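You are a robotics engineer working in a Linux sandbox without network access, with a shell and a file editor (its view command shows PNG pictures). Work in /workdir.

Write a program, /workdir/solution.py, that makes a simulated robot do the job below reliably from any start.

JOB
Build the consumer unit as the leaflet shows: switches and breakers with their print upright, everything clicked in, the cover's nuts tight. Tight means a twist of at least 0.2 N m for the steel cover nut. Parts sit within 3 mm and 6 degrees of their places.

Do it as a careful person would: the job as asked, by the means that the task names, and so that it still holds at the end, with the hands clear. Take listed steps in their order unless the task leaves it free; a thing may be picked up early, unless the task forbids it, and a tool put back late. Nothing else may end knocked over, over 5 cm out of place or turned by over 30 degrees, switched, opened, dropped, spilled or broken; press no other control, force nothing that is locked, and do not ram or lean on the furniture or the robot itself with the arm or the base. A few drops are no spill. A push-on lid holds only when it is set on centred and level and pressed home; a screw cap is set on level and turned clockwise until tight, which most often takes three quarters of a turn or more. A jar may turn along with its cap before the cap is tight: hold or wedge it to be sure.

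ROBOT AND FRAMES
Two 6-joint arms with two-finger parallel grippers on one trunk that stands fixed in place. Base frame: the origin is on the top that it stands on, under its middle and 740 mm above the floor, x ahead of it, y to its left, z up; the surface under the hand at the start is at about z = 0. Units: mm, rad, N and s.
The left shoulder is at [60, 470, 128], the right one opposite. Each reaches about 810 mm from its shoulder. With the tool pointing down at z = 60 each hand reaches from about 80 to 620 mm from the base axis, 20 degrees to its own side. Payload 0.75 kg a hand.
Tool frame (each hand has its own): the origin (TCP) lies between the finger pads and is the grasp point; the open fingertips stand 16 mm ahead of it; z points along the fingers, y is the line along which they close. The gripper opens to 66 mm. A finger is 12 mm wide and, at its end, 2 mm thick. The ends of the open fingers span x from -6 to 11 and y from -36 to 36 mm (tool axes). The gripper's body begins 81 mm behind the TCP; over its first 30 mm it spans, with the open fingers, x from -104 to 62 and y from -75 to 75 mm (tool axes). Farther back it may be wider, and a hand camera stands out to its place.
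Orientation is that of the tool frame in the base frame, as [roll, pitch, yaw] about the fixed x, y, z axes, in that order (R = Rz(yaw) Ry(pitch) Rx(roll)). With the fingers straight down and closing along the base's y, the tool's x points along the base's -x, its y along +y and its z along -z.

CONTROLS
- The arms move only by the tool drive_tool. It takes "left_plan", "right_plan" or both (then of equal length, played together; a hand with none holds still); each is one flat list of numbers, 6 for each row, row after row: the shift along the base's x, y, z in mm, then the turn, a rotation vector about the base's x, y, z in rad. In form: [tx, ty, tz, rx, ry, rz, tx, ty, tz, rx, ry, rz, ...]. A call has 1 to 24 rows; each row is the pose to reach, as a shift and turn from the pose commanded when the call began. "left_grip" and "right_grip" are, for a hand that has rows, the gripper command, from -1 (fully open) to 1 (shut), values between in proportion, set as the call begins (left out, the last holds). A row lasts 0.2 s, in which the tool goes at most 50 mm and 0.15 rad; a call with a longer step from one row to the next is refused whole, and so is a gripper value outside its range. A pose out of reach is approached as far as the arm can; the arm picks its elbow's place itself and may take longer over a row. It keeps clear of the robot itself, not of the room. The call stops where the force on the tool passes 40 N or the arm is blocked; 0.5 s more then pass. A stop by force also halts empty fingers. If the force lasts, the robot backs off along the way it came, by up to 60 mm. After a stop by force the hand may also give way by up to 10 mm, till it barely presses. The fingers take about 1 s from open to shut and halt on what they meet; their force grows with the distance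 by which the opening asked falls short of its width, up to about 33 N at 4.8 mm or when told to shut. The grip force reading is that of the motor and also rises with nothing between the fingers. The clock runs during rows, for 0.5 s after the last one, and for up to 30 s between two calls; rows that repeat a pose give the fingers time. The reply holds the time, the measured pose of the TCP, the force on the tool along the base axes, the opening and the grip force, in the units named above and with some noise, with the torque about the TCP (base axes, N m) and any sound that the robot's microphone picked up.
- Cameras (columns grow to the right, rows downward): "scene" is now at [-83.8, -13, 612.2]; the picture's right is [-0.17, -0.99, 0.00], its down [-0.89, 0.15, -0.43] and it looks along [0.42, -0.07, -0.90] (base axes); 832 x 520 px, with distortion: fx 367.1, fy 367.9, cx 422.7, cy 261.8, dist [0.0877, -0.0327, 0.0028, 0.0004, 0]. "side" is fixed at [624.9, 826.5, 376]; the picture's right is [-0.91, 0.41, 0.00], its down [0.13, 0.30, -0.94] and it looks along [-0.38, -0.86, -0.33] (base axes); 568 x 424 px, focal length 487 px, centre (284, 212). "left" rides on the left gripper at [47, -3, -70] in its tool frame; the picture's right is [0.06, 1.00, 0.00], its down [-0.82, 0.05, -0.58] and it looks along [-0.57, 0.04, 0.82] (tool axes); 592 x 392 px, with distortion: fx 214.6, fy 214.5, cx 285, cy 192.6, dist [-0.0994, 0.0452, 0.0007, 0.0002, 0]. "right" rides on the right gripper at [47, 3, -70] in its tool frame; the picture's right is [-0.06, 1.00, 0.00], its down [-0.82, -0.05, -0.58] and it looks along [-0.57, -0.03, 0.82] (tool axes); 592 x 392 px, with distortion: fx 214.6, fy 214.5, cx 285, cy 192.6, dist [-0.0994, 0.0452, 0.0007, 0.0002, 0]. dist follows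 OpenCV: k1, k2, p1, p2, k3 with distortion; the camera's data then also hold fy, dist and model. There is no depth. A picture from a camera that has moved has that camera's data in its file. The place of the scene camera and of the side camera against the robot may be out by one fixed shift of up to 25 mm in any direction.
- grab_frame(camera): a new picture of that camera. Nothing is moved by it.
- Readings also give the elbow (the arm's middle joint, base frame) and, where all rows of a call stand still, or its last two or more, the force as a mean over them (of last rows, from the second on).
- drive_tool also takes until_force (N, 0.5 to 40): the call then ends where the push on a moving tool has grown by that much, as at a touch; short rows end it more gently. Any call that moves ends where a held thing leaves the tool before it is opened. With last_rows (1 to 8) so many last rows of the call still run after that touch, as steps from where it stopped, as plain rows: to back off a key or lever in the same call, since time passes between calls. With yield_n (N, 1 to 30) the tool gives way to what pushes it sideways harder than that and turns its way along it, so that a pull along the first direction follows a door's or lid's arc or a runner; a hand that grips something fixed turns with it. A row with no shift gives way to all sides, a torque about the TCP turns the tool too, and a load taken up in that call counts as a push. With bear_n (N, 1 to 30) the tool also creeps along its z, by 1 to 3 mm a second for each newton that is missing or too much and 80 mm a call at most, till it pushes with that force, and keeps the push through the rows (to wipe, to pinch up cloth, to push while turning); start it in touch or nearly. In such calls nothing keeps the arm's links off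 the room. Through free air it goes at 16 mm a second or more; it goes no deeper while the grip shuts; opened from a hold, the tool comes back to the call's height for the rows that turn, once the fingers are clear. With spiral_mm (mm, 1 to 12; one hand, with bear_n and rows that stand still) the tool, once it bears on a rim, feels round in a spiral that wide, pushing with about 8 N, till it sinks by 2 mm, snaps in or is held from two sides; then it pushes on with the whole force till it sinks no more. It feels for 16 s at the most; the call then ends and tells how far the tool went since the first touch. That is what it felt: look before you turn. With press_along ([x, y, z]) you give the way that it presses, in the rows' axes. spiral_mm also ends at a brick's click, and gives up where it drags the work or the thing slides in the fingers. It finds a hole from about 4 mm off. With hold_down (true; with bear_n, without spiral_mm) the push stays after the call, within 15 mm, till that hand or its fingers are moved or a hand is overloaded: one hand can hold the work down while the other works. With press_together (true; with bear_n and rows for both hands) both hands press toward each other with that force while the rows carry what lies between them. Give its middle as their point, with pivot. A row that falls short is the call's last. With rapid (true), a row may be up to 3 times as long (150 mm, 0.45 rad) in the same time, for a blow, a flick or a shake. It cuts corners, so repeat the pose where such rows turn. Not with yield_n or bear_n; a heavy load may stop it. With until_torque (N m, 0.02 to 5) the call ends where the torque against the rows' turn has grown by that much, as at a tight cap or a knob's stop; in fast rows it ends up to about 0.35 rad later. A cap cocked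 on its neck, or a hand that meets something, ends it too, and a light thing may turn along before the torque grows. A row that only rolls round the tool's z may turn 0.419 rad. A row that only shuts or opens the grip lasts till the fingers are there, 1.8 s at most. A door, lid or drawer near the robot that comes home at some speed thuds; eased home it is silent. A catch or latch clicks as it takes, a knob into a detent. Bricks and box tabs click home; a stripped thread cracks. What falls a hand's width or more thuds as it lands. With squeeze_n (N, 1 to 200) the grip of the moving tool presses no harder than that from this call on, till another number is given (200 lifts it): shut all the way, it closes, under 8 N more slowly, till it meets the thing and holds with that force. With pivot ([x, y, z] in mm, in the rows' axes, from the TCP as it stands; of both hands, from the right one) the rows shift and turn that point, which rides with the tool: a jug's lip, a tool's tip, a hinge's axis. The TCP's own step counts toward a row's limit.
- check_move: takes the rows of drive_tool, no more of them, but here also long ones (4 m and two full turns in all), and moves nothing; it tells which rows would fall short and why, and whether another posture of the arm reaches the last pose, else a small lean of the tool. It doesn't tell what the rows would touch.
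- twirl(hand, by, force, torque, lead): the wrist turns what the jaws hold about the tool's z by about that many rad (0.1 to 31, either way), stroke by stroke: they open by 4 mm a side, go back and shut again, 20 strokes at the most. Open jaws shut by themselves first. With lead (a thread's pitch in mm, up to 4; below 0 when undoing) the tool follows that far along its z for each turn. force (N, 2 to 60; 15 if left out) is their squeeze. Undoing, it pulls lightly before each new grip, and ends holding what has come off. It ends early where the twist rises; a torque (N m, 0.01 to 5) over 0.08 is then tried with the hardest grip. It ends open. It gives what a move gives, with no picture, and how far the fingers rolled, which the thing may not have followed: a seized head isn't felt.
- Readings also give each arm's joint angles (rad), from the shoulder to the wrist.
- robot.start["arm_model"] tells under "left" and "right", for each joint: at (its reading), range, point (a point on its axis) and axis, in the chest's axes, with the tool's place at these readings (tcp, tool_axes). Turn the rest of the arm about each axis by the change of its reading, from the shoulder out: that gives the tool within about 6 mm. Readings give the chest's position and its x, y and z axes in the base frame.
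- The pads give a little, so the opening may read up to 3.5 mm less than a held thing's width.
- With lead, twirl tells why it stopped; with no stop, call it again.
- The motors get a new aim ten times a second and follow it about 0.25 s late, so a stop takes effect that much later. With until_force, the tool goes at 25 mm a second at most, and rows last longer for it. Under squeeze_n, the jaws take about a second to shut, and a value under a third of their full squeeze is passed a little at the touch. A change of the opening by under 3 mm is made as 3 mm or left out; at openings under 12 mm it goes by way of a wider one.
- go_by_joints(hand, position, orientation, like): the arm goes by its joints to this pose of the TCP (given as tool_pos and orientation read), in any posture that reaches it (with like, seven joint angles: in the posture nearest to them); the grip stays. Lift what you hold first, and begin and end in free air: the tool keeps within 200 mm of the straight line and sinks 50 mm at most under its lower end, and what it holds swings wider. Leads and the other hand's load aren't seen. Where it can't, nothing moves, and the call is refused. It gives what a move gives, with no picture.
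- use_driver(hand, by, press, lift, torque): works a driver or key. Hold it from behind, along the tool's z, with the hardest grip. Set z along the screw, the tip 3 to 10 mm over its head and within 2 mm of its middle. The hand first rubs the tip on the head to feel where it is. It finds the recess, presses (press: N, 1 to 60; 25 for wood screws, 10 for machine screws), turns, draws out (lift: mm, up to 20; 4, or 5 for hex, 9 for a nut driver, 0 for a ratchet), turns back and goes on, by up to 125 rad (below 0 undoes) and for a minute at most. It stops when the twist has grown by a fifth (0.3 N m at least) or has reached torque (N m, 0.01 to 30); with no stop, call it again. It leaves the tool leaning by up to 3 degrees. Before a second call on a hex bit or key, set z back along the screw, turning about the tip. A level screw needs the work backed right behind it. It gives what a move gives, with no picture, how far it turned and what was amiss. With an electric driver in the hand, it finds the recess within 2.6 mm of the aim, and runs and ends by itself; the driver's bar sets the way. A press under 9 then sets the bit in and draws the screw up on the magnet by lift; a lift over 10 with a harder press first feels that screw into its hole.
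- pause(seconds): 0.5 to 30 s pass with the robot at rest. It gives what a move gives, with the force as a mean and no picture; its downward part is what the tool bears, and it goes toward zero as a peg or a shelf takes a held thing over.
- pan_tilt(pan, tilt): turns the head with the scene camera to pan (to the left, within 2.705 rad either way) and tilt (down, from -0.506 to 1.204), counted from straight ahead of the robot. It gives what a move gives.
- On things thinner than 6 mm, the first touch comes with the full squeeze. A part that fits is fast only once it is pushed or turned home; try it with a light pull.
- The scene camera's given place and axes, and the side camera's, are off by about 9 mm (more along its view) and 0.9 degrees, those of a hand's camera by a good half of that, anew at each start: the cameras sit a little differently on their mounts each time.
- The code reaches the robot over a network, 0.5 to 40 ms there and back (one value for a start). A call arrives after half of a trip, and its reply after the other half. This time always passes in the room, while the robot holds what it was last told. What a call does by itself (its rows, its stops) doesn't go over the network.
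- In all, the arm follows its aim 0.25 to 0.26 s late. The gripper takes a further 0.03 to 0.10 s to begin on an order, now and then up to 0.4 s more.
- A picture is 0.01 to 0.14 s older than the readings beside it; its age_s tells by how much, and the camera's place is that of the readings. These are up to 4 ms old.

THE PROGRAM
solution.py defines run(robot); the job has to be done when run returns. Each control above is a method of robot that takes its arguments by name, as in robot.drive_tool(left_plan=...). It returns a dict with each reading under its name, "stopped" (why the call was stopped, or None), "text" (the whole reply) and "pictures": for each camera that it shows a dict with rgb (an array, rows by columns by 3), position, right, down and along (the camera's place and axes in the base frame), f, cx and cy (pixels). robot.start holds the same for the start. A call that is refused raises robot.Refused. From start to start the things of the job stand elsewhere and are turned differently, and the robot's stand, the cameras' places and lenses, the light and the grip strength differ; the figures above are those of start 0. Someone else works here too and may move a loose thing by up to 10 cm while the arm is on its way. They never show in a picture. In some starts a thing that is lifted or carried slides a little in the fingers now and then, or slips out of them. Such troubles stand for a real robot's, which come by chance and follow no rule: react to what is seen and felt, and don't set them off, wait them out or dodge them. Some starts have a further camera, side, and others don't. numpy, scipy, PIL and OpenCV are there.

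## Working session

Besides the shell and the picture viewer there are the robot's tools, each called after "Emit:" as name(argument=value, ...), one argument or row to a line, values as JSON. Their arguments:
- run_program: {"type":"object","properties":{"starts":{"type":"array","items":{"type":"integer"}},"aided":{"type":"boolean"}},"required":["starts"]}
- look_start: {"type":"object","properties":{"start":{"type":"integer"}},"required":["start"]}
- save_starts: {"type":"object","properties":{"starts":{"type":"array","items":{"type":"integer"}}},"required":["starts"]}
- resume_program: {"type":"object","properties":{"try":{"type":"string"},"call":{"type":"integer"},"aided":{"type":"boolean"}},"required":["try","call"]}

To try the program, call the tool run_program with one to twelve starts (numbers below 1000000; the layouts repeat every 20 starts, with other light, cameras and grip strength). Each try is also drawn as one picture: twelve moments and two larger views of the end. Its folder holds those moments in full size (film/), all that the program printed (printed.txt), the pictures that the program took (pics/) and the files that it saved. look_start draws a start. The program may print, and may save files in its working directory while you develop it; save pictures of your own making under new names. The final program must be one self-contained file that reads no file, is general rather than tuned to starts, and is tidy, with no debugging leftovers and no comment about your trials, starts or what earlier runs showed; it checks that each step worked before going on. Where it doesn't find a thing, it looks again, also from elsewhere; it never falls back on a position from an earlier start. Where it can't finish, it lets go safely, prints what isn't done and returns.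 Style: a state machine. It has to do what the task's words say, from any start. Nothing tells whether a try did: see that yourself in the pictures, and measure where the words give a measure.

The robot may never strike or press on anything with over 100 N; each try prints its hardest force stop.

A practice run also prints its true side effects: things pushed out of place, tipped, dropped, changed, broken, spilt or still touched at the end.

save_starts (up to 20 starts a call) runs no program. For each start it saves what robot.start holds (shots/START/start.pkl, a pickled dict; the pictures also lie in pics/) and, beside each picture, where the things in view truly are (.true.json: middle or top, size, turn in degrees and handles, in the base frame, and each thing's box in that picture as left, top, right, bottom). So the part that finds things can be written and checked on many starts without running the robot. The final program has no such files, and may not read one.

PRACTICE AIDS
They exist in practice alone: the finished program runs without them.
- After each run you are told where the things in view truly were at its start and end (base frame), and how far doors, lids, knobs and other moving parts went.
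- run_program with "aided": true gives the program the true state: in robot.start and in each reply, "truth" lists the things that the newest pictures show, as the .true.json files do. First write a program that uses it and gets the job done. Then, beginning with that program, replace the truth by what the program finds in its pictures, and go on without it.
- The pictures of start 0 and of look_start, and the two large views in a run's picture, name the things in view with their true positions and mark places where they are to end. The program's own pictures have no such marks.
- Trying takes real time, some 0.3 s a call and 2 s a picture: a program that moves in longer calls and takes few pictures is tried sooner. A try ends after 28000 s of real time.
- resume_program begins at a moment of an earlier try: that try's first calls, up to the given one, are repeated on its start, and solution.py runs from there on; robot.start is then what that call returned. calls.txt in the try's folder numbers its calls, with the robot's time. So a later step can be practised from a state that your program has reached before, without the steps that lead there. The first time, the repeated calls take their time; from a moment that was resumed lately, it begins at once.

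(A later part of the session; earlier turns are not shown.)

Emit:
run_program(
  starts=[4,24,7,8],
  aided=true,
)

```text
start 4: the program ran to its end; ended at 76 s after 97 calls; force stops 1, the hardest at 42 N; side effects: none; picture: runs/007_start4/film.png
truly, at the start (base frame, mm): consumer unit base middle [363.0, 52.0, 52.0], turned -91.0 degrees; orange busbar middle [222.0, -36.0, 16.0], turned -91.0 degrees; white front cover middle [360.0, -348.0, 43.0], turned -104.0 degrees; cable grommet middle [190.0, 225.0, 20.0], turned 33.0 degrees; cable grommet middle [137.0, 165.0, 14.0], turned -83.0 degrees; blue neutral bar middle [151.0, -21.0, 14.0], turned 44.0 degrees; green earth bar middle [168.0, 63.0, 15.0], turned 175.0 degrees; red main switch middle [505.0, 491.0, 25.0], turned 89.0 degrees; black trip switch middle [422.0, 482.0, 27.0], turned 87.0 degrees; yellow breaker middle [317.0, 342.0, 46.0], turned -91.0 degrees; yellow breaker middle [316.0, 242.0, 46.0], turned -91.0 degrees; blue breaker middle [318.0, 442.0, 46.0], turned -91.0 degrees; blue breaker middle [316.0, 292.0, 46.0], turned -91.0 degrees; green breaker middle [318.0, 392.0, 46.0], turned -91.0 degrees; green breaker middle [441.0, 296.0, 46.0], turned -91.0 degrees; grey blanking module middle [393.0, -150.0, 18.0], turned -110.0 degrees
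truly, at the end (base frame, mm): consumer unit base middle [360.0, 55.0, 52.0], turned -91.0 degrees; orange busbar middle [222.0, -37.0, 16.0], turned -91.0 degrees; white front cover middle [361.0, -348.0, 43.0], turned -104.0 degrees; cable grommet middle [190.0, 225.0, 20.0], turned 33.0 degrees; cable grommet middle [137.0, 165.0, 14.0], turned -83.0 degrees; blue neutral bar middle [150.0, -21.0, 14.0], turned 44.0 degrees; green earth bar middle [168.0, 63.0, 15.0], turned 175.0 degrees; red main switch middle [505.0, 491.0, 25.0], turned 89.0 degrees; black trip switch middle [422.0, 482.0, 27.0], turned 87.0 degrees; yellow breaker middle [317.0, 342.0, 46.0], turned -91.0 degrees; yellow breaker middle [361.0, 73.0, 65.0], turned -90.0 degrees; blue breaker middle [318.0, 442.0, 46.0], turned -91.0 degrees; blue breaker middle [393.0, -14.0, 40.0], turned 179.0 degrees; green breaker middle [318.0, 392.0, 46.0], turned -91.0 degrees; green breaker middle [442.0, 296.0, 46.0], turned -91.0 degrees; grey blanking module middle [394.0, -150.0, 18.0], turned -109.0 degrees
.5] F [-1.7, -2.0, 11.5] w 44.2 31.9   ([366.0, 8.0, 61.0], -45.0, 110) ([360.0, 57.0], -91.0)
 press t60 pos [356.6  30.6  64.5] err [ -10.7 -131.7   -0.5] F [0.1, -5.2, 12.6] w 44.2 32.4   ([367.0, 7.0, 59.0], -45.0, 110) ([360.0, 57.0], -91.0)
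 press t60 pos [357.1  29.6  63.2] err [ -10.2 -132.7    1.2] F [0.4, -7.7, 15.2] w 44.2 32.5   ([367.0, 6.0, 57.0], -45.0, 111) ([360.0, 57.0], -91.0)
 press t61 pos [357.   28.6  61.2] err [ -10.3 -133.7    2.2] F [2.2, -9.7, 15.3] w 44.2 32.4   ([367.0, 4.0, 56.0], -45.0, 111) ([360.0, 57.0], -91.0)
 press t62 pos [357.   27.5  59.4] err [ -10.3 -134.8    3.4] F [1.9, -10.3, 15.6] w 44.2 32.2   ([367.0, 3.0, 54.0], -45.0, 111) ([360.0, 57.0], -91.0)
 press t63 pos [356.7  27.4  58. ] err [ -10.6 -134.9    5. ] F [2.5, -10.7, 19.6] w 44.2 32.3   ([366.0, 3.0, 53.0], -45.0, 111) ([360.0, 57.0], -91.0)
 press t63 pos [357.   26.9  57.7] err [ -10.3 -135.4    7.7] F [2.2, -9.4, 22.0] w 44.2 32.6   ([367.0, 3.0, 52.0], -45.0, 111) ([360.0, 57.0], -91.0)
 press t64 pos [357.1  26.8  57.8] err [ -10.2 -135.5   10.8] F [1.0, -10.1, 24.4] w 44.2 32.3   ([367.0, 3.0, 52.0], -46.0, 112) ([360.0, 57.0], -91.0)
 press t65 pos [357.2  26.8  57.8] err [ -10.1 -135.5   13.8] F [1.5, -8.8, 27.6] w 44.2 32.2   ([367.0, 3.0, 52.0], -46.0, 112) ([360.0, 57.0], -91.0)
 press t66 pos [357.3  26.6  57.8] err [ -10.  -135.7   16.8] F [1.2, -9.2, 29.0] w 44.2 32.0   ([367.0, 2.0, 53.0], -46.0, 112) ([360.0, 57.0], -91.0)
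 press t66 pos [357.4  26.5  57.8] err [  -9.9 -135.8   19.8] F [0.2, -7.7, 32.9] w 44.2 32.2   ([367.0, 2.0, 53.0], -46.0, 112) ([360.0, 57.0], -91.0)
relax t70 pos [383.9 -26.1  50.5] err [ 26.5 -52.6  -7.3] F [-4.2, 22.1, 21.4] w 44.8 32.7   ([393.0, -15.0, 42.0], 8.0, 90) ([360.0, 56.0], -91.0)
pull t71 pos [383.4 -25.4  50.4] err [ 26.  -51.9 -12.4] F [-2.2, 20.9, 18.3] w 44.8 33.1   ([393.0, -15.0, 42.0], 31.0, 90) ([360.0, 56.0], -91.0)
pull t72 pos [383.1 -24.9  49.9] err [ 25.7 -51.4 -17.9] F [-1.2, 16.8, 14.2] w 44.8 33.2   ([393.0, -15.0, 42.0], 179.0, 90) ([360.0, 56.0], -91.0)
pull t72 pos [383.1 -24.9  49.9] err [ 25.7 -51.4 -22.9] F [0.4, 16.7, 13.7] w 44.8 33.4   ([393.0, -15.0, 42.0], 179.0, 90) ([360.0, 56.0], -91.0)
open t74 pos [378.6 -37.3  51.1] err [ -4.5 -12.4   1.2] F [3.6, 4.0, 9.3] w 65.2 0.1   ([393.0, -14.0, 40.0], 179.0, 87) ([360.0, 55.0], -91.0)
up t75 pos [351.2 -50.5  50.6] err [-31.9 -25.6 -89.3] F [-1.1, 1.0, 2.1] w 65.8 0.0   ([393.0, -14.0, 40.0], 179.0, 87) ([360.0, 55.0], -91.0)

start 24: the program ran to its end; ended at 66 s after 95 calls; force stops 2, the hardest at 44 N; side effects: none; picture: runs/007_start24/film.png
truly, at the start (base frame, mm): consumer unit base middle [363.0, 52.0, 52.0], turned -91.0 degrees; orange busbar middle [222.0, -36.0, 16.0], turned -91.0 degrees; white front cover middle [360.0, -348.0, 43.0], turned -104.0 degrees; cable grommet middle [190.0, 225.0, 20.0], turned 33.0 degrees; cable grommet middle [137.0, 165.0, 14.0], turned -83.0 degrees; blue neutral bar middle [151.0, -21.0, 14.0], turned 44.0 degrees; green earth bar middle [168.0, 63.0, 15.0], turned 175.0 degrees; red main switch middle [505.0, 491.0, 25.0], turned 89.0 degrees; black trip switch middle [422.0, 482.0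, 27.0], turned 87.0 degrees; yellow breaker middle [317.0, 342.0, 46.0], turned -91.0 degrees; yellow breaker middle [316.0, 242.0, 46.0], turned -91.0 degrees; blue breaker middle [318.0, 442.0, 46.0], turned -91.0 degrees; blue breaker middle [316.0, 292.0, 46.0], turned -91.0 degrees; green breaker middle [318.0, 392.0, 46.0], turned -91.0 degrees; green breaker middle [441.0, 296.0, 46.0], turned -91.0 degrees; grey blanking module middle [393.0, -150.0, 18.0], turned -110.0 degrees
truly, at the end (base frame, mm): consumer unit base middle [364.0, 52.0, 52.0], turned -91.0 degrees; orange busbar middle [222.0, -37.0, 16.0], turned -91.0 degrees; white front cover middle [361.0, -348.0, 43.0], turned -104.0 degrees; cable grommet middle [190.0, 225.0, 20.0], turned 33.0 degrees; cable grommet middle [137.0, 165.0, 14.0], turned -83.0 degrees; blue neutral bar middle [151.0, -21.0, 14.0], turned 44.0 degrees; green earth bar middle [168.0, 63.0, 15.0], turned 175.0 degrees; red main switch middle [505.0, 491.0, 25.0], turned 89.0 degrees; black trip switch middle [422.0, 482.0, 27.0], turned 87.0 degrees; yellow breaker middle [317.0, 342.0, 46.0], turned -91.0 degrees; yellow breaker middle [360.0, 49.0, 42.0], turned 32.0 degrees; blue breaker middle [318.0, 442.0, 46.0], turned -91.0 degrees; blue breaker middle [368.0, 41.0, 87.0], turned -92.0 degrees; green breaker middle [318.0, 392.0, 46.0], turned -91.0 degrees; green breaker middle [442.0, 296.0, 46.0], turned -91.0 degrees; grey blanking module middle [394.0, -150.0, 18.0], turned -109.0 degrees
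.0, 52.0], -91.0)
 press t54 pos [367.5  47.9 113.4] err [ 1.9 -7.3 30. ] F [-0.7, 4.5, 23.9] w 44.5 32.6   ([366.0, 43.0, 89.0], -90.0, 3) ([364.0, 52.0], -91.0)
 press t55 pos [367.9  47.3 113.6] err [ 2.3 -7.9 33.2] F [-3.3, 5.6, 25.2] w 44.5 33.2   ([366.0, 42.0, 89.0], -90.0, 3) ([364.0, 52.0], -91.0)
 press t55 pos [367.9  46.8 113.7] err [ 2.3 -8.4 36.3] F [-1.2, 4.1, 29.2] w 44.5 33.4   ([367.0, 41.0, 89.0], -89.0, 4) ([364.0, 52.0], -91.0)
 press t56 pos [368.3  45.8 113.6] err [ 2.7 -9.4 39.2] F [-2.6, 5.8, 29.8] w 44.5 33.1   ([367.0, 40.0, 89.0], -89.0, 4) ([364.0, 52.0], -91.0)
 press t57 pos [368.9  44.9 113.4] err [  3.3 -10.3  42. ] F [-1.4, 4.5, 32.8] w 44.5 32.4   ([368.0, 39.0, 89.0], -89.0, 4) ([364.0, 52.0], -91.0)
 press t58 pos [369.1  44.  113.8] err [  3.5 -11.2  45.4] F [-3.6, 7.1, 35.1] w 44.5 32.8   ([368.0, 39.0, 89.0], -89.0, 4) ([364.0, 52.0], -91.0)
 press t58 pos [369.4  42.8 113.9] err [  3.8 -12.4  48.5] F [-2.2, 4.6, 36.7] w 44.5 32.8   ([368.0, 37.0, 89.0], -88.0, 4) ([364.0, 52.0], -91.0)
 press t59 pos [369.2  41.1 114.2] err [0. 0. 0.] F [-1.4, 1.5, 1.0] w 44.5 32.7 stopped in row 1 (left hand): the force on the tool passed its limit at 42 N (the readings are from after the stop); the commanded pose is now the measured one  ([368.0, 36.0, 89.0], -88.0, 5) ([364.0, 52.0], -91.0)
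2, 128.1]
chest axes: [[1.0, 0.0, 0.0], [0.0, 1.0, 0.0], [0.0, 0.0, 1.0]]
head pan, tilt: [-0.002, 1.0]
stops so far: 2, the hardest at 44 N
stopped in row 1 (left hand): the force on the tool passed its limit at 42 N (the readings are from after the stop); the commanded pose is now the measured one
relax t60 pos [369.   41.1 114.3] err [-0.2  0.   0.1] F [-1.6, 1.3, -0.7] w 44.5 32.4   ([368.0, 36.0, 89.0], -88.0, 5) ([364.0, 52.0], -91.0)
pull t61 pos [368.3  42.4 114. ] err [-0.9  1.3 -5.2] F [-1.9, 3.9, -2.3] w 44.5 32.5   ([367.0, 38.0, 89.0], -88.0, 5) ([364.0, 52.0], -91.0)
pull t62 pos [367.7  43.5 115.3] err [-1.5  2.4 -8.9] F [-2.1, 2.6, -3.9] w 44.5 32.9   ([366.0, 39.0, 90.0], -88.0, 6) ([364.0, 52.0], -91.0)
pull t62 pos [367.9  43.3 118.1] err [ -1.3   2.2 -11.1] F [-0.8, 1.9, -5.1] w 44.5 33.3   ([367.0, 39.0, 93.0], -88.0, 6) ([364.0, 52.0], -91.0)
open t65 pos [367.5  43.6 117.9] err [-0.4  0.3 -0.2] F [0.6, -1.5, 0.5] w 66.1 0.0   ([368.0, 41.0, 87.0], -92.0, 0) ([364.0, 52.0], -91.0)
up t66 pos [368.5  41.8 196.7] err [  0.6  -1.5 -11.4] F [-0.5, 0.0, -3.0] w 66.1 0.1   ([368.0, 41.0, 87.0], -92.0, 0) ([364.0, 52.0], -91.0)

start 7: the program ran to its end; ended at 74 s after 99 calls; force stops 1, the hardest at 48 N; side effects: none; picture: runs/007_start7/film.png
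truly, at the start (base frame, mm): consumer unit base middle [409.0, 27.0, 52.0], turned -90.0 degrees; orange busbar middle [269.0, -64.0, 16.0], turned -90.0 degrees; white front cover middle [305.0, -345.0, 43.0], turned 165.0 degrees; cable grommet middle [260.0, 53.0, 20.0], turned 117.0 degrees; cable grommet middle [206.0, 94.0, 20.0], turned 97.0 degrees; blue neutral bar middle [263.0, 356.0, 15.0], turned -97.0 degrees; green earth bar middle [229.0, -24.0, 15.0], turned -86.0 degrees; red main switch middle [567.0, 408.0, 27.0], turned 101.0 degrees; black trip switch middle [481.0, 333.0, 46.0], turned -90.0 degrees; yellow breaker middle [356.0, 317.0, 46.0], turned -90.0 degrees; yellow breaker middle [357.0, 217.0, 46.0], turned -90.0 degrees; blue breaker middle [356.0, 417.0, 46.0], turned -90.0 degrees; blue breaker middle [357.0, 267.0, 46.0], turned -90.0 degrees; green breaker middle [356.0, 367.0, 46.0], turned -90.0 degrees; green breaker middle [482.0, 273.0, 46.0], turned -90.0 degrees; grey blanking module middle [500.0, -222.0, 18.0], turned 26.0 degrees
truly, at the end (base frame, mm): consumer unit base middle [409.0, 27.0, 52.0], turned -90.0 degrees; orange busbar middle [347.0, 14.0, 19.0], turned -90.0 degrees; white front cover middle [305.0, -345.0, 43.0], turned 165.0 degrees; cable grommet middle [260.0, 53.0, 20.0], turned 117.0 degrees; cable grommet middle [356.0, 134.0, 26.0], turned 85.0 degrees; blue neutral bar middle [263.0, 356.0, 15.0], turned -97.0 degrees; green earth bar middle [229.0, -24.0, 15.0], turned -86.0 degrees; red main switch middle [567.0, 408.0, 27.0], turned 101.0 degrees; black trip switch middle [481.0, 333.0, 46.0], turned -90.0 degrees; yellow breaker middle [356.0, 317.0, 46.0], turned -90.0 degrees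; yellow breaker middle [357.0, 217.0, 46.0], turned -90.0 degrees; blue breaker middle [356.0, 417.0, 46.0], turned -90.0 degrees; blue breaker middle [357.0, 267.0, 46.0], turned -90.0 degrees; green breaker middle [356.0, 367.0, 46.0], turned -90.0 degrees; green breaker middle [482.0, 273.0, 46.0], turned -90.0 degrees; grey blanking module middle [500.0, -222.0, 18.0], turned 26.0 degrees
.0, 28.0], -90.0, 2) ([409.0, 27.0], -90.0)
 press t59 pos [353.   14.9  38.6] err [-2.  -0.1 -1.4] F [1.2, 3.6, 10.0] w 10.9 32.9   ([356.0, 13.0, 27.0], -90.0, 1) ([409.0, 27.0], -90.0)
 press t59 pos [353.   14.9  38.6] err [-2.  -0.1  1.6] F [0.1, -0.6, 11.4] w 10.9 33.2   ([356.0, 13.0, 27.0], -90.0, 1) ([409.0, 27.0], -90.0)
 press t60 pos [353.1  15.   38.6] err [-1.9  0.   4.6] F [2.4, 3.8, 15.6] w 10.9 33.0   ([356.0, 13.0, 27.0], -90.0, 1) ([409.0, 27.0], -90.0)
 press t61 pos [353.1  15.   38.6] err [-1.9  0.   7.6] F [1.2, 3.1, 17.3] w 10.9 33.7   ([356.0, 13.0, 27.0], -90.0, 1) ([409.0, 27.0], -90.0)
 press t62 pos [353.1  15.1  38.5] err [-1.9  0.1 10.5] F [0.8, 2.9, 18.7] w 10.9 33.4   ([356.0, 13.0, 27.0], -90.0, 2) ([409.0, 27.0], -90.0)
 press t62 pos [353.9  15.9  38.3] err [-1.1  0.9 13.3] F [0.5, 1.9, 20.8] w 10.9 33.0   ([356.0, 14.0, 27.0], -90.0, 2) ([409.0, 27.0], -90.0)
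 press t63 pos [354.1  16.3  38.3] err [-0.9  1.3 16.3] F [-2.6, -4.7, 22.7] w 10.9 33.2   ([357.0, 14.0, 27.0], -90.0, 2) ([409.0, 27.0], -90.0)
 press t64 pos [354.6  17.6  38.3] err [-0.4  2.6 19.3] F [0.3, 2.7, 24.6] w 10.9 32.7   ([357.0, 16.0, 27.0], -90.0, 2) ([409.0, 27.0], -90.0)
 press t64 pos [354.7  17.8  38.3] err [-0.3  2.8 22.3] F [-0.1, 0.4, 27.0] w 10.9 33.1   ([357.0, 16.0, 27.0], -90.0, 2) ([409.0, 27.0], -90.0)
 press t65 pos [355.   18.5  38.4] err [ 0.   3.5 25.4] F [0.3, 2.2, 29.9] w 10.9 33.2   ([358.0, 17.0, 27.0], -90.0, 2) ([409.0, 27.0], -90.0)
 press t66 pos [355.7  19.1  38.3] err [ 0.7  4.1 28.3] F [0.6, 1.6, 31.7] w 10.9 33.3   ([358.0, 17.0, 27.0], -90.0, 2) ([409.0, 27.0], -90.0)
relax t67 pos [355.8  18.9  38.5] err [ 0.1 -0.2  0.2] F [-2.0, -3.8, 8.7] w 10.9 33.2   ([358.0, 17.0, 27.0], -90.0, 2) ([409.0, 27.0], -90.0)
pull t68 pos [355.5  18.6  38.7] err [-0.2 -0.5 -4.6] F [-6.4, -10.7, 2.6] w 10.9 32.5   ([358.0, 17.0, 27.0], -90.0, 2) ([409.0, 27.0], -90.0)
pull t68 pos [354.1  16.3  39.5] err [-1.6 -2.8 -8.8] F [-7.9, -11.0, 0.9] w 10.9 33.2   ([357.0, 15.0, 28.0], -90.0, 2) ([409.0, 27.0], -90.0)
pull t69 pos [353.3  15.4  41.2] err [ -2.4  -3.7 -12.1] F [-8.0, -11.9, -1.6] w 10.9 32.8   ([356.0, 14.0, 29.0], -90.0, 2) ([409.0, 27.0], -90.0)
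open t72 pos [353.9  16.   39.7] err [ 0.6  0.6 -1.5] F [1.9, 2.2, -0.9] w 33.0 0.1   ([349.0, 14.0, 22.0], -90.0, 58) ([409.0, 27.0], -90.0)
up t73 pos [353.7  14.6 120.1] err [  0.4  -0.8 -11.1] F [-6.8, -12.4, -2.1] w 33.0 0.1   ([347.0, 14.0, 19.0], -90.0, 90) ([409.0, 27.0], -90.0)

start 8: the program ran to its end; ended at 37 s after 51 calls; force stops 0; side effects: none; picture: runs/007_start8/film.png
truly, at the start (base frame, mm): consumer unit base middle [402.0, -28.0, 52.0], turned -92.0 degrees; orange busbar middle [203.0, -25.0, 16.0], turned 71.0 degrees; white front cover middle [336.0, -395.0, 43.0], turned 12.0 degrees; cable grommet middle [566.0, 355.0, 20.0], turned 63.0 degrees; cable grommet middle [183.0, 357.0, 14.0], turned 95.0 degrees; blue neutral bar middle [236.0, 143.0, 15.0], turned 68.0 degrees; green earth bar middle [295.0, -30.0, 15.0], turned -92.0 degrees; red main switch middle [471.0, 347.0, 27.0], turned 99.0 degrees; black trip switch middle [487.0, 274.0, 46.0], turned -92.0 degrees; yellow breaker middle [362.0, 263.0, 46.0], turned -92.0 degrees; yellow breaker middle [358.0, 163.0, 46.0], turned -92.0 degrees; blue breaker middle [365.0, 363.0, 46.0], turned -92.0 degrees; blue breaker middle [360.0, 213.0, 46.0], turned -92.0 degrees; green breaker middle [363.0, 313.0, 46.0], turned -92.0 degrees; green breaker middle [485.0, 214.0, 46.0], turned -92.0 degrees; grey blanking module middle [395.0, -213.0, 42.0], turned -92.0 degrees
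truly, at the end (base frame, mm): consumer unit base middle [402.0, -28.0, 52.0], turned -92.0 degrees; orange busbar middle [203.0, -25.0, 16.0], turned 71.0 degrees; white front cover middle [362.0, -214.0, 67.0], turned 33.0 degrees; cable grommet middle [566.0, 355.0, 20.0], turned 63.0 degrees; cable grommet middle [183.0, 357.0, 14.0], turned 95.0 degrees; blue neutral bar middle [236.0, 143.0, 15.0], turned 68.0 degrees; green earth bar middle [295.0, -30.0, 15.0], turned -92.0 degrees; red main switch middle [471.0, 348.0, 27.0], turned 98.0 degrees; black trip switch middle [487.0, 274.0, 46.0], turned -92.0 degrees; yellow breaker middle [362.0, 263.0, 46.0], turned -92.0 degrees; yellow breaker middle [358.0, 163.0, 46.0], turned -92.0 degrees; blue breaker middle [365.0, 363.0, 46.0], turned -92.0 degrees; blue breaker middle [360.0, 213.0, 46.0], turned -92.0 degrees; green breaker middle [364.0, 313.0, 46.0], turned -92.0 degrees; green breaker middle [485.0, 214.0, 46.0], turned -92.0 degrees; grey blanking module middle [374.0, -225.0, 18.0], turned 39.0 degrees
] w 11.5 32.9   ([393.0, -59.0, 163.0], 77.0, 2) ([402.0, -28.0], -92.0)
 servo t21 pos [442.6 -82.  174.4] err [-20.4 -83.2  -4.6] F [7.9, 6.8, -3.5] w 11.5 32.4   ([392.0, -62.0, 144.0], 77.0, 2) ([402.0, -28.0], -92.0)
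 servo t22 pos [441.2 -82.8 180.4] err [ -31.8 -118.     2.4] F [-3.7, -3.9, -3.1] w 11.5 32.8   ([389.0, -64.0, 145.0], 78.0, 2) ([402.0, -28.0], -92.0)
 servo t23 pos [441.  -82.5 184.1] err [ -45.  -153.7    8.1] F [-4.6, -5.6, -3.4] w 11.5 33.5   ([389.0, -63.0, 149.0], 78.0, 2) ([402.0, -28.0], -92.0)
 servo t24 pos [440.5 -82.2 181.9] err [ -58.5 -188.4   11.9] F [-3.5, -5.0, -2.0] w 11.5 33.2   ([389.0, -63.0, 145.0], 79.0, 2) ([402.0, -28.0], -92.0)
 down t24 pos [442.6 -79.7 160.4] err [ -56.4 -185.9    0.4] F [12.0, 12.7, -0.9] w 11.5 33.0   ([390.0, -62.0, 126.0], 79.0, 2) ([402.0, -28.0], -92.0)
 down t25 pos [441.9 -80.4 149.5] err [ -57.1 -186.6   -0.5] F [14.8, 15.3, 2.0] w 11.5 32.7   ([389.0, -63.0, 115.0], 79.0, 2) ([402.0, -28.0], -92.0)
 down t26 pos [442.1 -80.5 139.7] err [ -56.9 -186.7   -0.3] F [14.6, 15.0, 0.8] w 11.5 32.3   ([389.0, -63.0, 105.0], 79.0, 2) ([402.0, -28.0], -92.0)
 down t27 pos [441.8 -81.2 133.7] err [ -57.2 -187.4    3.7] F [13.4, 14.4, 2.4] w 11.7 32.7   ([389.0, -65.0, 98.0], 79.0, 5) ([402.0, -28.0], -92.0)
 down t27 pos [441.2 -81.9 130.5] err [ -57.8 -188.1   10.5] F [11.4, 11.6, 5.5] w 11.5 32.9   ([389.0, -66.0, 95.0], 79.0, 6) ([402.0, -28.0], -92.0)
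 down t28 pos [441.3 -82.2 130. ] err [ -57.7 -188.4   20. ] F [7.8, 7.0, 11.6] w 11.5 33.1   ([389.0, -66.0, 95.0], 79.0, 6) ([402.0, -28.0], -92.0)
 down t29 pos [441.5 -82.4 129.9] err [ -57.5 -188.6   29.9] F [5.8, 4.8, 15.9] w 11.7 33.1   ([389.0, -66.0, 95.0], 79.0, 6) ([402.0, -28.0], -92.0)
 down t30 pos [444.1 -82.4 122.7] err [ -54.9 -188.6   32.7] F [4.1, 3.1, 16.2] w 12.1 32.4   ([391.0, -66.0, 88.0], 79.0, 9) ([402.0, -28.0], -92.0)
 down t30 pos [444.  -82.6 122.7] err [ -55.  -188.8   42.7] F [3.3, 2.0, 20.9] w 12.1 32.8   ([391.0, -66.0, 88.0], 79.0, 9) ([402.0, -28.0], -92.0)
 down t31 pos [445.2 -83.2 122.4] err [ -53.8 -189.4   52.4] F [3.5, 1.1, 29.3] w 12.2 33.0   ([392.0, -66.0, 88.0], 79.0, 9) ([402.0, -28.0], -92.0)
open t36 pos [ 387.1 -267.1  136.7] err [ -58.1 -183.9   14.3] F [-0.2, -0.4, -0.2] w 32.6 0.2   ([362.0, -214.0, 67.0], 33.0, 19) ([402.0, -28.0], -92.0)
up t37 pos [ 385.8 -267.4  224.8] err [ -59.4 -184.2   12.4] F [0.2, -0.6, -3.7] w 32.6 0.1   ([362.0, -214.0, 67.0], 33.0, 19) ([402.0, -28.0], -92.0)
```

```bash
cd /workdir; cut -c1-190 runs/007_start4/printed.txt | head -48; echo; cut -c1-190 runs/007_start24/printed.txt | head -30
```

```text
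above t5 pos [313.2 246.4 149.3] err [-2.8  4.4 -6.7] F [-5.2, 5.1, -2.3] w 66.0 0.0   ([316.0, 242.0, 46.0], -91.0, 0) ([363.0, 52.0], -91.0)
around t8 pos [316.2 241.3  70.6] err [ 0.3 -1.3  1.2] F [1.6, -0.6, 14.4] w 66.0 0.1   ([316.0, 242.0, 46.0], -91.0, 0) ([363.0, 52.0], -91.0)
shut t10 pos [313.  239.4  70.3] err [-2.9 -3.2  0.9] F [-1.0, -0.6, 14.6] w 44.5 32.6   ([313.0, 240.0, 46.0], -93.0, 0) ([363.0, 52.0], -91.0)
lift t12 pos [310.6 243.5 166.7] err [ -5.3   0.9 -12.7] F [-0.4, -1.2, -4.4] w 44.5 33.2   ([311.0, 246.0, 143.0], -92.0, 2) ([363.0, 52.0], -91.0)
 servo t14 pos [365.8  65.8 125.9] err [-4.8  0.8 -5.1] F [0.1, -1.3, 2.0] w 44.5 32.8   ([364.0, 65.0, 102.0], -91.0, 1) ([363.0, 52.0], -91.0)
 servo t15 pos [364.9  70.6 111. ] err [ -5.    0.6 -14. ] F [5.5, -6.7, 2.0] w 44.5 32.8   ([363.0, 70.0, 87.0], -91.0, 1) ([363.0, 52.0], -91.0)
 servo t16 pos [365.7  71.2  99.2] err [-4.6  1.2 -8.8] F [3.4, -4.2, 1.8] w 44.5 32.3   ([364.0, 71.0, 75.0], -91.0, 1) ([363.0, 52.0], -91.0)
 servo t16 pos [366.6  70.3  97.1] err [-3.   1.3 -5.9] F [0.1, -0.2, 1.3] w 44.5 32.5   ([365.0, 70.0, 73.0], -91.0, 1) ([363.0, 52.0], -91.0)
 servo t17 pos [366.1  71.1  93.7] err [-1.8  2.1 -6.3] F [1.2, -1.8, 3.0] w 44.5 32.9   ([364.0, 71.0, 69.0], -91.0, 1) ([363.0, 52.0], -91.0)
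 servo t18 pos [365.5  71.   92.2] err [-1.7  3.  -8.8] F [-4.5, 6.0, -1.0] w 44.5 33.5   ([363.0, 70.0, 68.0], -91.0, 1) ([363.0, 52.0], -91.0)
 press t19 pos [365.7  70.6  90.9] err [-1.5  2.6 -7.1] F [-1.8, 3.1, 0.1] w 44.5 33.1   ([364.0, 70.0, 66.0], -91.0, 1) ([363.0, 52.0], -91.0)
 press t19 pos [366.   70.4  90.6] err [-1.2  2.4 -4.4] F [1.1, -0.1, 6.8] w 44.5 32.5   ([364.0, 70.0, 66.0], -91.0, 1) ([363.0, 52.0], -91.0)
 press t20 pos [366.   70.4  90.5] err [-1.2  2.4 -1.5] F [-0.6, 1.9, 9.0] w 44.5 33.3   ([364.0, 70.0, 66.0], -91.0, 1) ([363.0, 52.0], -91.0)
 press t21 pos [366.3  69.9  90.3] err [-0.9  1.9  1.3] F [0.9, -1.0, 11.4] w 44.5 33.4   ([364.0, 69.0, 66.0], -91.0, 0) ([363.0, 52.0], -91.0)
 press t22 pos [366.2  69.5  90.2] err [-1.   1.5  4.2] F [0.3, -1.4, 15.8] w 44.5 33.6   ([364.0, 69.0, 66.0], -91.0, 0) ([363.0, 52.0], -91.0)
 press t22 pos [366.1  69.5  90.2] err [-1.1  1.5  7.2] F [-1.2, -0.2, 17.9] w 44.5 32.7   ([364.0, 69.0, 66.0], -91.0, 0) ([363.0, 52.0], -91.0)
 press t23 pos [366.1  69.2  90.1] err [-1.1  1.2 10.1] F [-3.3, 3.1, 20.0] w 44.5 33.0   ([364.0, 69.0, 66.0], -91.0, 1) ([363.0, 52.0], -91.0)
 press t24 pos [365.8  69.1  90. ] err [-1.4  1.1 13. ] F [-3.1, 2.2, 21.6] w 44.5 33.0   ([364.0, 69.0, 66.0], -91.0, 1) ([363.0, 52.0], -91.0)
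 press t25 pos [365.2  69.9  89.2] err [-2.   1.9 15.2] F [-2.4, 4.2, 25.1] w 44.5 33.1  ['heard: snap'] ([364.0, 69.0, 65.0], -90.0, 1) ([363.0, 52.0], -91.0)
 press t25 pos [365.3  70.2  89.2] err [-1.9  2.2 18.2] F [-1.3, 2.9, 27.7] w 44.5 33.1   ([364.0, 70.0, 65.0], -90.0, 0) ([363.0, 52.0], -91.0)
 press t26 pos [365.3  70.2  89.2] err [-1.9  2.2 21.2] F [-2.0, 5.4, 32.3] w 44.5 33.2   ([364.0, 70.0, 65.0], -90.0, 0) ([363.0, 52.0], -91.0)
 press t27 pos [365.3  70.2  89.2] err [-1.9  2.2 24.2] F [-1.9, 5.0, 36.5] w 44.5 32.9   ([364.0, 70.0, 65.0], -90.0, 0) ([364.0, 52.0], -91.0)
 press t28 pos [365.3  70.1  89.2] err [0. 0. 0.] F [-2.2, 3.1, -2.9] w 44.5 32.6 stopped in row 1 (left hand): the force on the tool passed its limit at 42 N (the readings are from after th
8]
chest axes: [[1.0, -0.0001, 0.0], [0.0001, 1.0, 0.0], [0.0, 0.0, 1.0]]
head pan, tilt: [-0.002, 1.0]
stops so far: 1, the hardest at 42 N
stopped in row 1 (left hand): the force on the tool passed its limit at 42 N (the readings are from after the stop); the commanded pose is now the measured one
relax t29 pos [365.3  70.2  89.2] err [0.  0.1 0. ] F [-2.3, 2.7, -3.2] w 44.5 33.2   ([364.0, 70.0, 65.0], -90.0, 0) ([364.0, 52.0], -91.0)
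pull t30 pos [365.3  70.3  89.2] err [ 0.   0.2 -5. ] F [-5.0, 7.4, -9.2] w 44.5 33.1   ([364.0, 70.0, 65.0], -90.0, 0) ([363.0, 52.0], -91.0)
pull t30 pos [363.7  73.   89.4] err [-1.6  2.9 -9.8] F [-7.9, 9.9, -12.3] w 44.2 32.9   ([362.0, 73.0, 65.0], -90.0, 0) ([362.0, 55.0], -91.0)
pull t31 pos [362.7  74.6  91.2] err [ -2.6   4.5 -13. ] F [-9.0, 12.0, -13.7] w 44.2 32.9   ([361.0, 74.0, 67.0], -90.0, 1) ([360.0, 56.0], -91.0)
open t34 pos [363.   75.2  89.5] err [ 0.3  0.6 -1.7] F [4.1, -3.0, 1.0] w 66.0 0.1   ([360.0, 75.0, 65.0], -90.0, 0) ([360.0, 57.0], -91.0)
up t35 pos [365.1  72.  175.3] err [ 2.4 -2.6 -5.9] F [-3.5, 3.5, -3.5] w 66.0 0.1   ([360.0, 75.0, 65.0], -90.0, 0) ([360.0, 57.0], -91.0)
above t37 pos [315.3 291.5 149.6] err [-0.7 -0.5 -6.4] F [6.6, -5.0, 0.4] w 66.0 0.1   ([316.0, 292.0, 46.0], -91.0, 0) ([360.0, 57.0], -91.0)
around t41 pos [315.2 293.8  70.2] err [-1.6  3.8  0.4] F [-1.1, 1.5, 13.6] w 66.0 0.0   ([316.0, 292.0, 46.0], -91.0, 0) ([360.0, 57.0], -91.0)
shut t42 pos [314.8 292.2  70.3] err [-2.   2.2  0.5] F [-2.7, 1.7, 15.0] w 44.2 32.7   ([315.0, 291.0, 47.0], -91.0, 1) ([360.0, 57.0], -91.0)
lift t44 pos [316.5 290.6 164.9] err [ -0.3   0.6 -14.9] F [1.5, 0.8, -5.2] w 44.2 32.1   ([317.0, 290.0, 142.0], -91.0, 1) ([360.0, 57.0], -91.0)
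 servo t47 pos [362.3  35.8 133. ] err [5.4 4.9 1. ] F [3.1, -1.0, 7.8] w 44.5 33.1   ([361.0, 47.0, 118.0], -82.0, 77) ([360.0, 57.0], -91.0)
 servo t48 pos [354.9  29.4 118.4] err [-5.5 -5.   8.4] F [1.8, -7.9, 14.9] w 44.5 33.5   ([356.0, 41.0, 109.0], 55.0, 96) ([360.0, 57.0], -91.0)
 servo t52 pos [354.8  34.6  71.7] err [-14.1  -9.3   0.7] F [-1.3, -4.1, 4.4] w 44.2 32.9   ([365.0, 11.0, 65.0], -45.0, 109) ([360.0, 57.0], -91.0)
 servo t53 pos [354.8  34.7  71.6] err [-13.6 -48.7  -4.4] F [-2.0, -3.1, 4.8] w 44.2 32.2   ([365.0, 11.0, 65.0], -45.0, 109) ([360.0, 57.0], -91.0)
 servo t53 pos [354.8  34.7  71.6] err [-13.  -88.1  -9.4] F [-0.9, -4.7, 5.5] w 44.2 32.9   ([365.0, 11.0, 65.0], -45.0, 109) ([360.0, 57.0], -91.0)
 servo t54 pos [355.   34.5  70.6] err [ -12.3 -127.8  -15.4] F [3.5, -12.0, 7.1] w 44.2 32.3   ([365.0, 11.0, 64.0], -44.0, 109) ([360.0, 57.0], -91.0)
 press t55 pos [355.4  33.9  69.6] err [ -11.9 -128.4  -13.4] F [4.6, -11.9, 8.7] w 44.2 32.6   ([366.0, 10.0, 63.0], -44.0, 109) ([360.0, 57.0], -91.0)
 press t56 pos [356.   33.2  68.7] err [ -11.3 -129.1  -11.3] F [4.2, -10.2, 9.1] w 44.2 31.8   ([366.0, 10.0, 62.0], -44.0, 109) ([360.0, 57.0], -91.0)
 press t56 pos [356.   32.7  67.7] err [ -11.3 -129.6   -9.3] F [3.5, -10.8, 10.2] w 44.2 32.2   ([366.0, 9.0, 61.0], -45.0, 110) ([360.0, 57.0], -91.0)
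 press t57 pos [356.3  32.2  66.9] err [ -11.  -130.1   -7.1] F [2.4, -9.5, 9.5] w 44.2 32.7   ([366.0, 8.0, 61.0], -45.0, 110) ([360.0, 57.0], -91.0)

above t5 pos [316.  244.8 153.7] err [ 0.   2.8 -2.3] F [-0.2, -0.1, 2.4] w 66.1 0.1   ([316.0, 242.0, 46.0], -91.0, 0) ([363.0, 52.0], -91.0)
around t8 pos [314.9 239.3  73.4] err [-2.3 -2.5  6.6] F [-4.4, 1.5, 20.0] w 66.1 0.4   ([316.0, 239.0, 46.0], -91.0, 5) ([363.0, 52.0], -91.0)
shut t10 pos [313.9 235.3  73.6] err [-3.3 -6.5  6.8] F [-0.5, -1.7, 16.9] w 44.5 33.3   ([314.0, 236.0, 47.0], -93.0, 8) ([363.0, 52.0], -91.0)
lift t12 pos [312.7 241.5 161.4] err [ -4.5  -0.3 -15.4] F [0.4, -0.9, -5.4] w 44.5 33.6   ([313.0, 243.0, 135.0], -93.0, 10) ([363.0, 52.0], -91.0)
 servo t14 pos [367.5  69.9 128.9] err [ 0.9  4.9 -5.1] F [1.2, 0.1, 2.2] w 44.5 32.7   ([366.0, 68.0, 103.0], -91.0, 9) ([363.0, 52.0], -91.0)
 servo t15 pos [365.6  71.5 119.4] err [ 1.7  4.5 -7.6] F [2.1, -0.6, 1.4] w 44.5 33.5   ([364.0, 69.0, 94.0], -91.0, 9) ([363.0, 52.0], -91.0)
 servo t15 pos [363.3  71.4  97.3] err [ 0.   3.4 -5.7] F [1.1, 0.3, 2.1] w 44.5 33.1   ([362.0, 69.0, 72.0], -91.0, 9) ([363.0, 52.0], -91.0)
 servo t16 pos [363.5  70.9  95.6] err [-1.1  1.9 -5.4] F [0.8, 0.5, 3.1] w 44.5 32.7   ([362.0, 69.0, 70.0], -91.0, 9) ([363.0, 52.0], -91.0)
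 servo t17 pos [363.6  70.9  95.4] err [-2.3  0.9 -5.6] F [-0.1, 0.1, 3.1] w 44.5 33.1   ([362.0, 69.0, 70.0], -91.0, 9) ([363.0, 52.0], -91.0)
 servo t18 pos [363.9  71.3  95.2] err [-3.3  0.3 -5.8] F [-0.5, -0.1, 1.8] w 44.5 32.7   ([362.0, 69.0, 69.0], -92.0, 9) ([363.0, 52.0], -91.0)
 press t18 pos [364.9  71.6  92.4] err [-2.3  0.6 -5.6] F [1.4, -0.8, 2.1] w 44.5 32.5   ([363.0, 69.0, 67.0], -92.0, 9) ([363.0, 52.0], -91.0)
 press t19 pos [365.2  71.5  91.6] err [-2.   0.5 -3.4] F [1.7, -0.8, 7.1] w 44.5 32.9   ([363.0, 69.0, 66.0], -91.0, 8) ([363.0, 52.0], -91.0)
 press t20 pos [365.7  71.   91.6] err [-1.5  0.  -0.4] F [0.6, 0.0, 9.4] w 44.5 33.0   ([364.0, 69.0, 66.0], -91.0, 8) ([363.0, 52.0], -91.0)
 press t20 pos [365.7  71.   91.6] err [-1.5  0.   2.6] F [1.0, -0.9, 13.2] w 44.5 32.3   ([364.0, 69.0, 66.0], -91.0, 8) ([363.0, 52.0], -91.0)
 press t21 pos [365.8  70.8  91.6] err [-1.4 -0.2  5.6] F [-0.2, 2.4, 14.4] w 44.5 32.5   ([364.0, 68.0, 66.0], -91.0, 8) ([363.0, 52.0], -91.0)
 press t22 pos [365.9  70.4  91.5] err [-1.3 -0.6  8.5] F [-1.7, 1.6, 17.6] w 44.5 32.7   ([364.0, 68.0, 66.0], -91.0, 9) ([363.0, 52.0], -91.0)
 press t23 pos [366.   70.2  91.5] err [-1.2 -0.8 11.5] F [-3.7, 4.3, 20.5] w 44.5 33.2   ([364.0, 68.0, 66.0], -91.0, 9) ([363.0, 52.0], -91.0)
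 press t24 pos [366.   68.4  91.4] err [-1.2 -2.6 14.4] F [-2.8, 4.4, 23.1] w 44.5 32.9   ([364.0, 67.0, 66.0], -90.0, 11) ([363.0, 52.0], -91.0)
 press t24 pos [365.8  66.9  91.5] err [-1.4 -4.1 17.5] F [-4.5, 3.9, 23.7] w 44.5 32.4   ([364.0, 66.0, 66.0], -89.0, 13) ([363.0, 52.0], -91.0)
 press t25 pos [365.3  64.9  91.3] err [-1.9 -6.1 20.3] F [-2.4, 3.1, 26.8] w 44.5 32.6   ([363.0, 64.0, 66.0], -88.0, 16) ([363.0, 52.0], -91.0)
 press t26 pos [365.   63.   91.1] err [-2.2 -8.  23.1] F [-3.6, 1.3, 27.9] w 44.5 32.9   ([363.0, 63.0, 67.0], -88.0, 19) ([363.0, 52.0], -91.0)
 press t26 pos [364.7  60.9  90.8] err [ -2.5 -10.1  25.8] F [-3.7, 2.6, 27.4] w 44.5 32.3   ([363.0, 61.0, 67.0], -87.0, 22) ([363.0, 52.0], -91.0)
 press t27 pos [364.2  58.8  90.6] err [ -3.  -12.2  28.6] F [-5.5, 3.1, 29.1] w 44.5 32.8   ([362.0, 60.0, 67.0], -87.0, 24) ([363.0, 52.0], -91.0)
 press t28 pos [364.   56.2  89.5] err [ -3.2 -14.8  30.5] F [-4.3, -0.8, 28.0] w 44.5 32.9   ([362.0, 58.0, 66.0], -86.0, 28) ([364.0, 52.0], -91.0)
 press t29 pos [363.9  53.5  88.8] err [ -3.3 -17.5  32.8] F [-4.2, -0.9, 27.9] w 44.5 32.3   ([362.0, 56.0, 66.0], -86.0, 32) ([364.0, 52.0], -91.0)
 press t29 pos [363.9  51.2  87.4] err [ -3.3 -19.8  34.4] F [-3.7, -3.8, 28.6] w 44.5 32.0   ([362.0, 54.0, 65.0], -86.0, 35) ([364.0, 52.0], -91.0)
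relax t30 pos [363.7  50.7  87. ] err [-0.2 -0.5 -0.4] F [1.1, -1.1, 7.8] w 44.5 32.5   ([362.0, 53.0, 65.0], -85.0, 36) ([364.0, 52.0], -91.0)
pull t31 pos [363.2  51.3  86.7] err [-0.7  0.1 -5.7] F [0.5, -1.2, 2.3] w 44.5 32.3   ([362.0, 54.0, 65.0], -86.0, 36) ([364.0, 52.0], -91.0)
pull t32 pos [362.5  52.8  86.6] err [ -1.4   1.6 -10.8] F [0.5, 0.3, 0.3] w 44.5 32.7   ([361.0, 56.0, 65.0], -86.0, 36) ([364.0, 52.0], -91.0)
pull t32 pos [360.9  54.8  87.5] err [ -3.    3.6 -14.9] F [-1.3, 0.2, -2.1] w 44.5 31.7   ([359.0, 58.0, 66.0], -86.0, 37) ([364.0, 52.0], -91.0)
```

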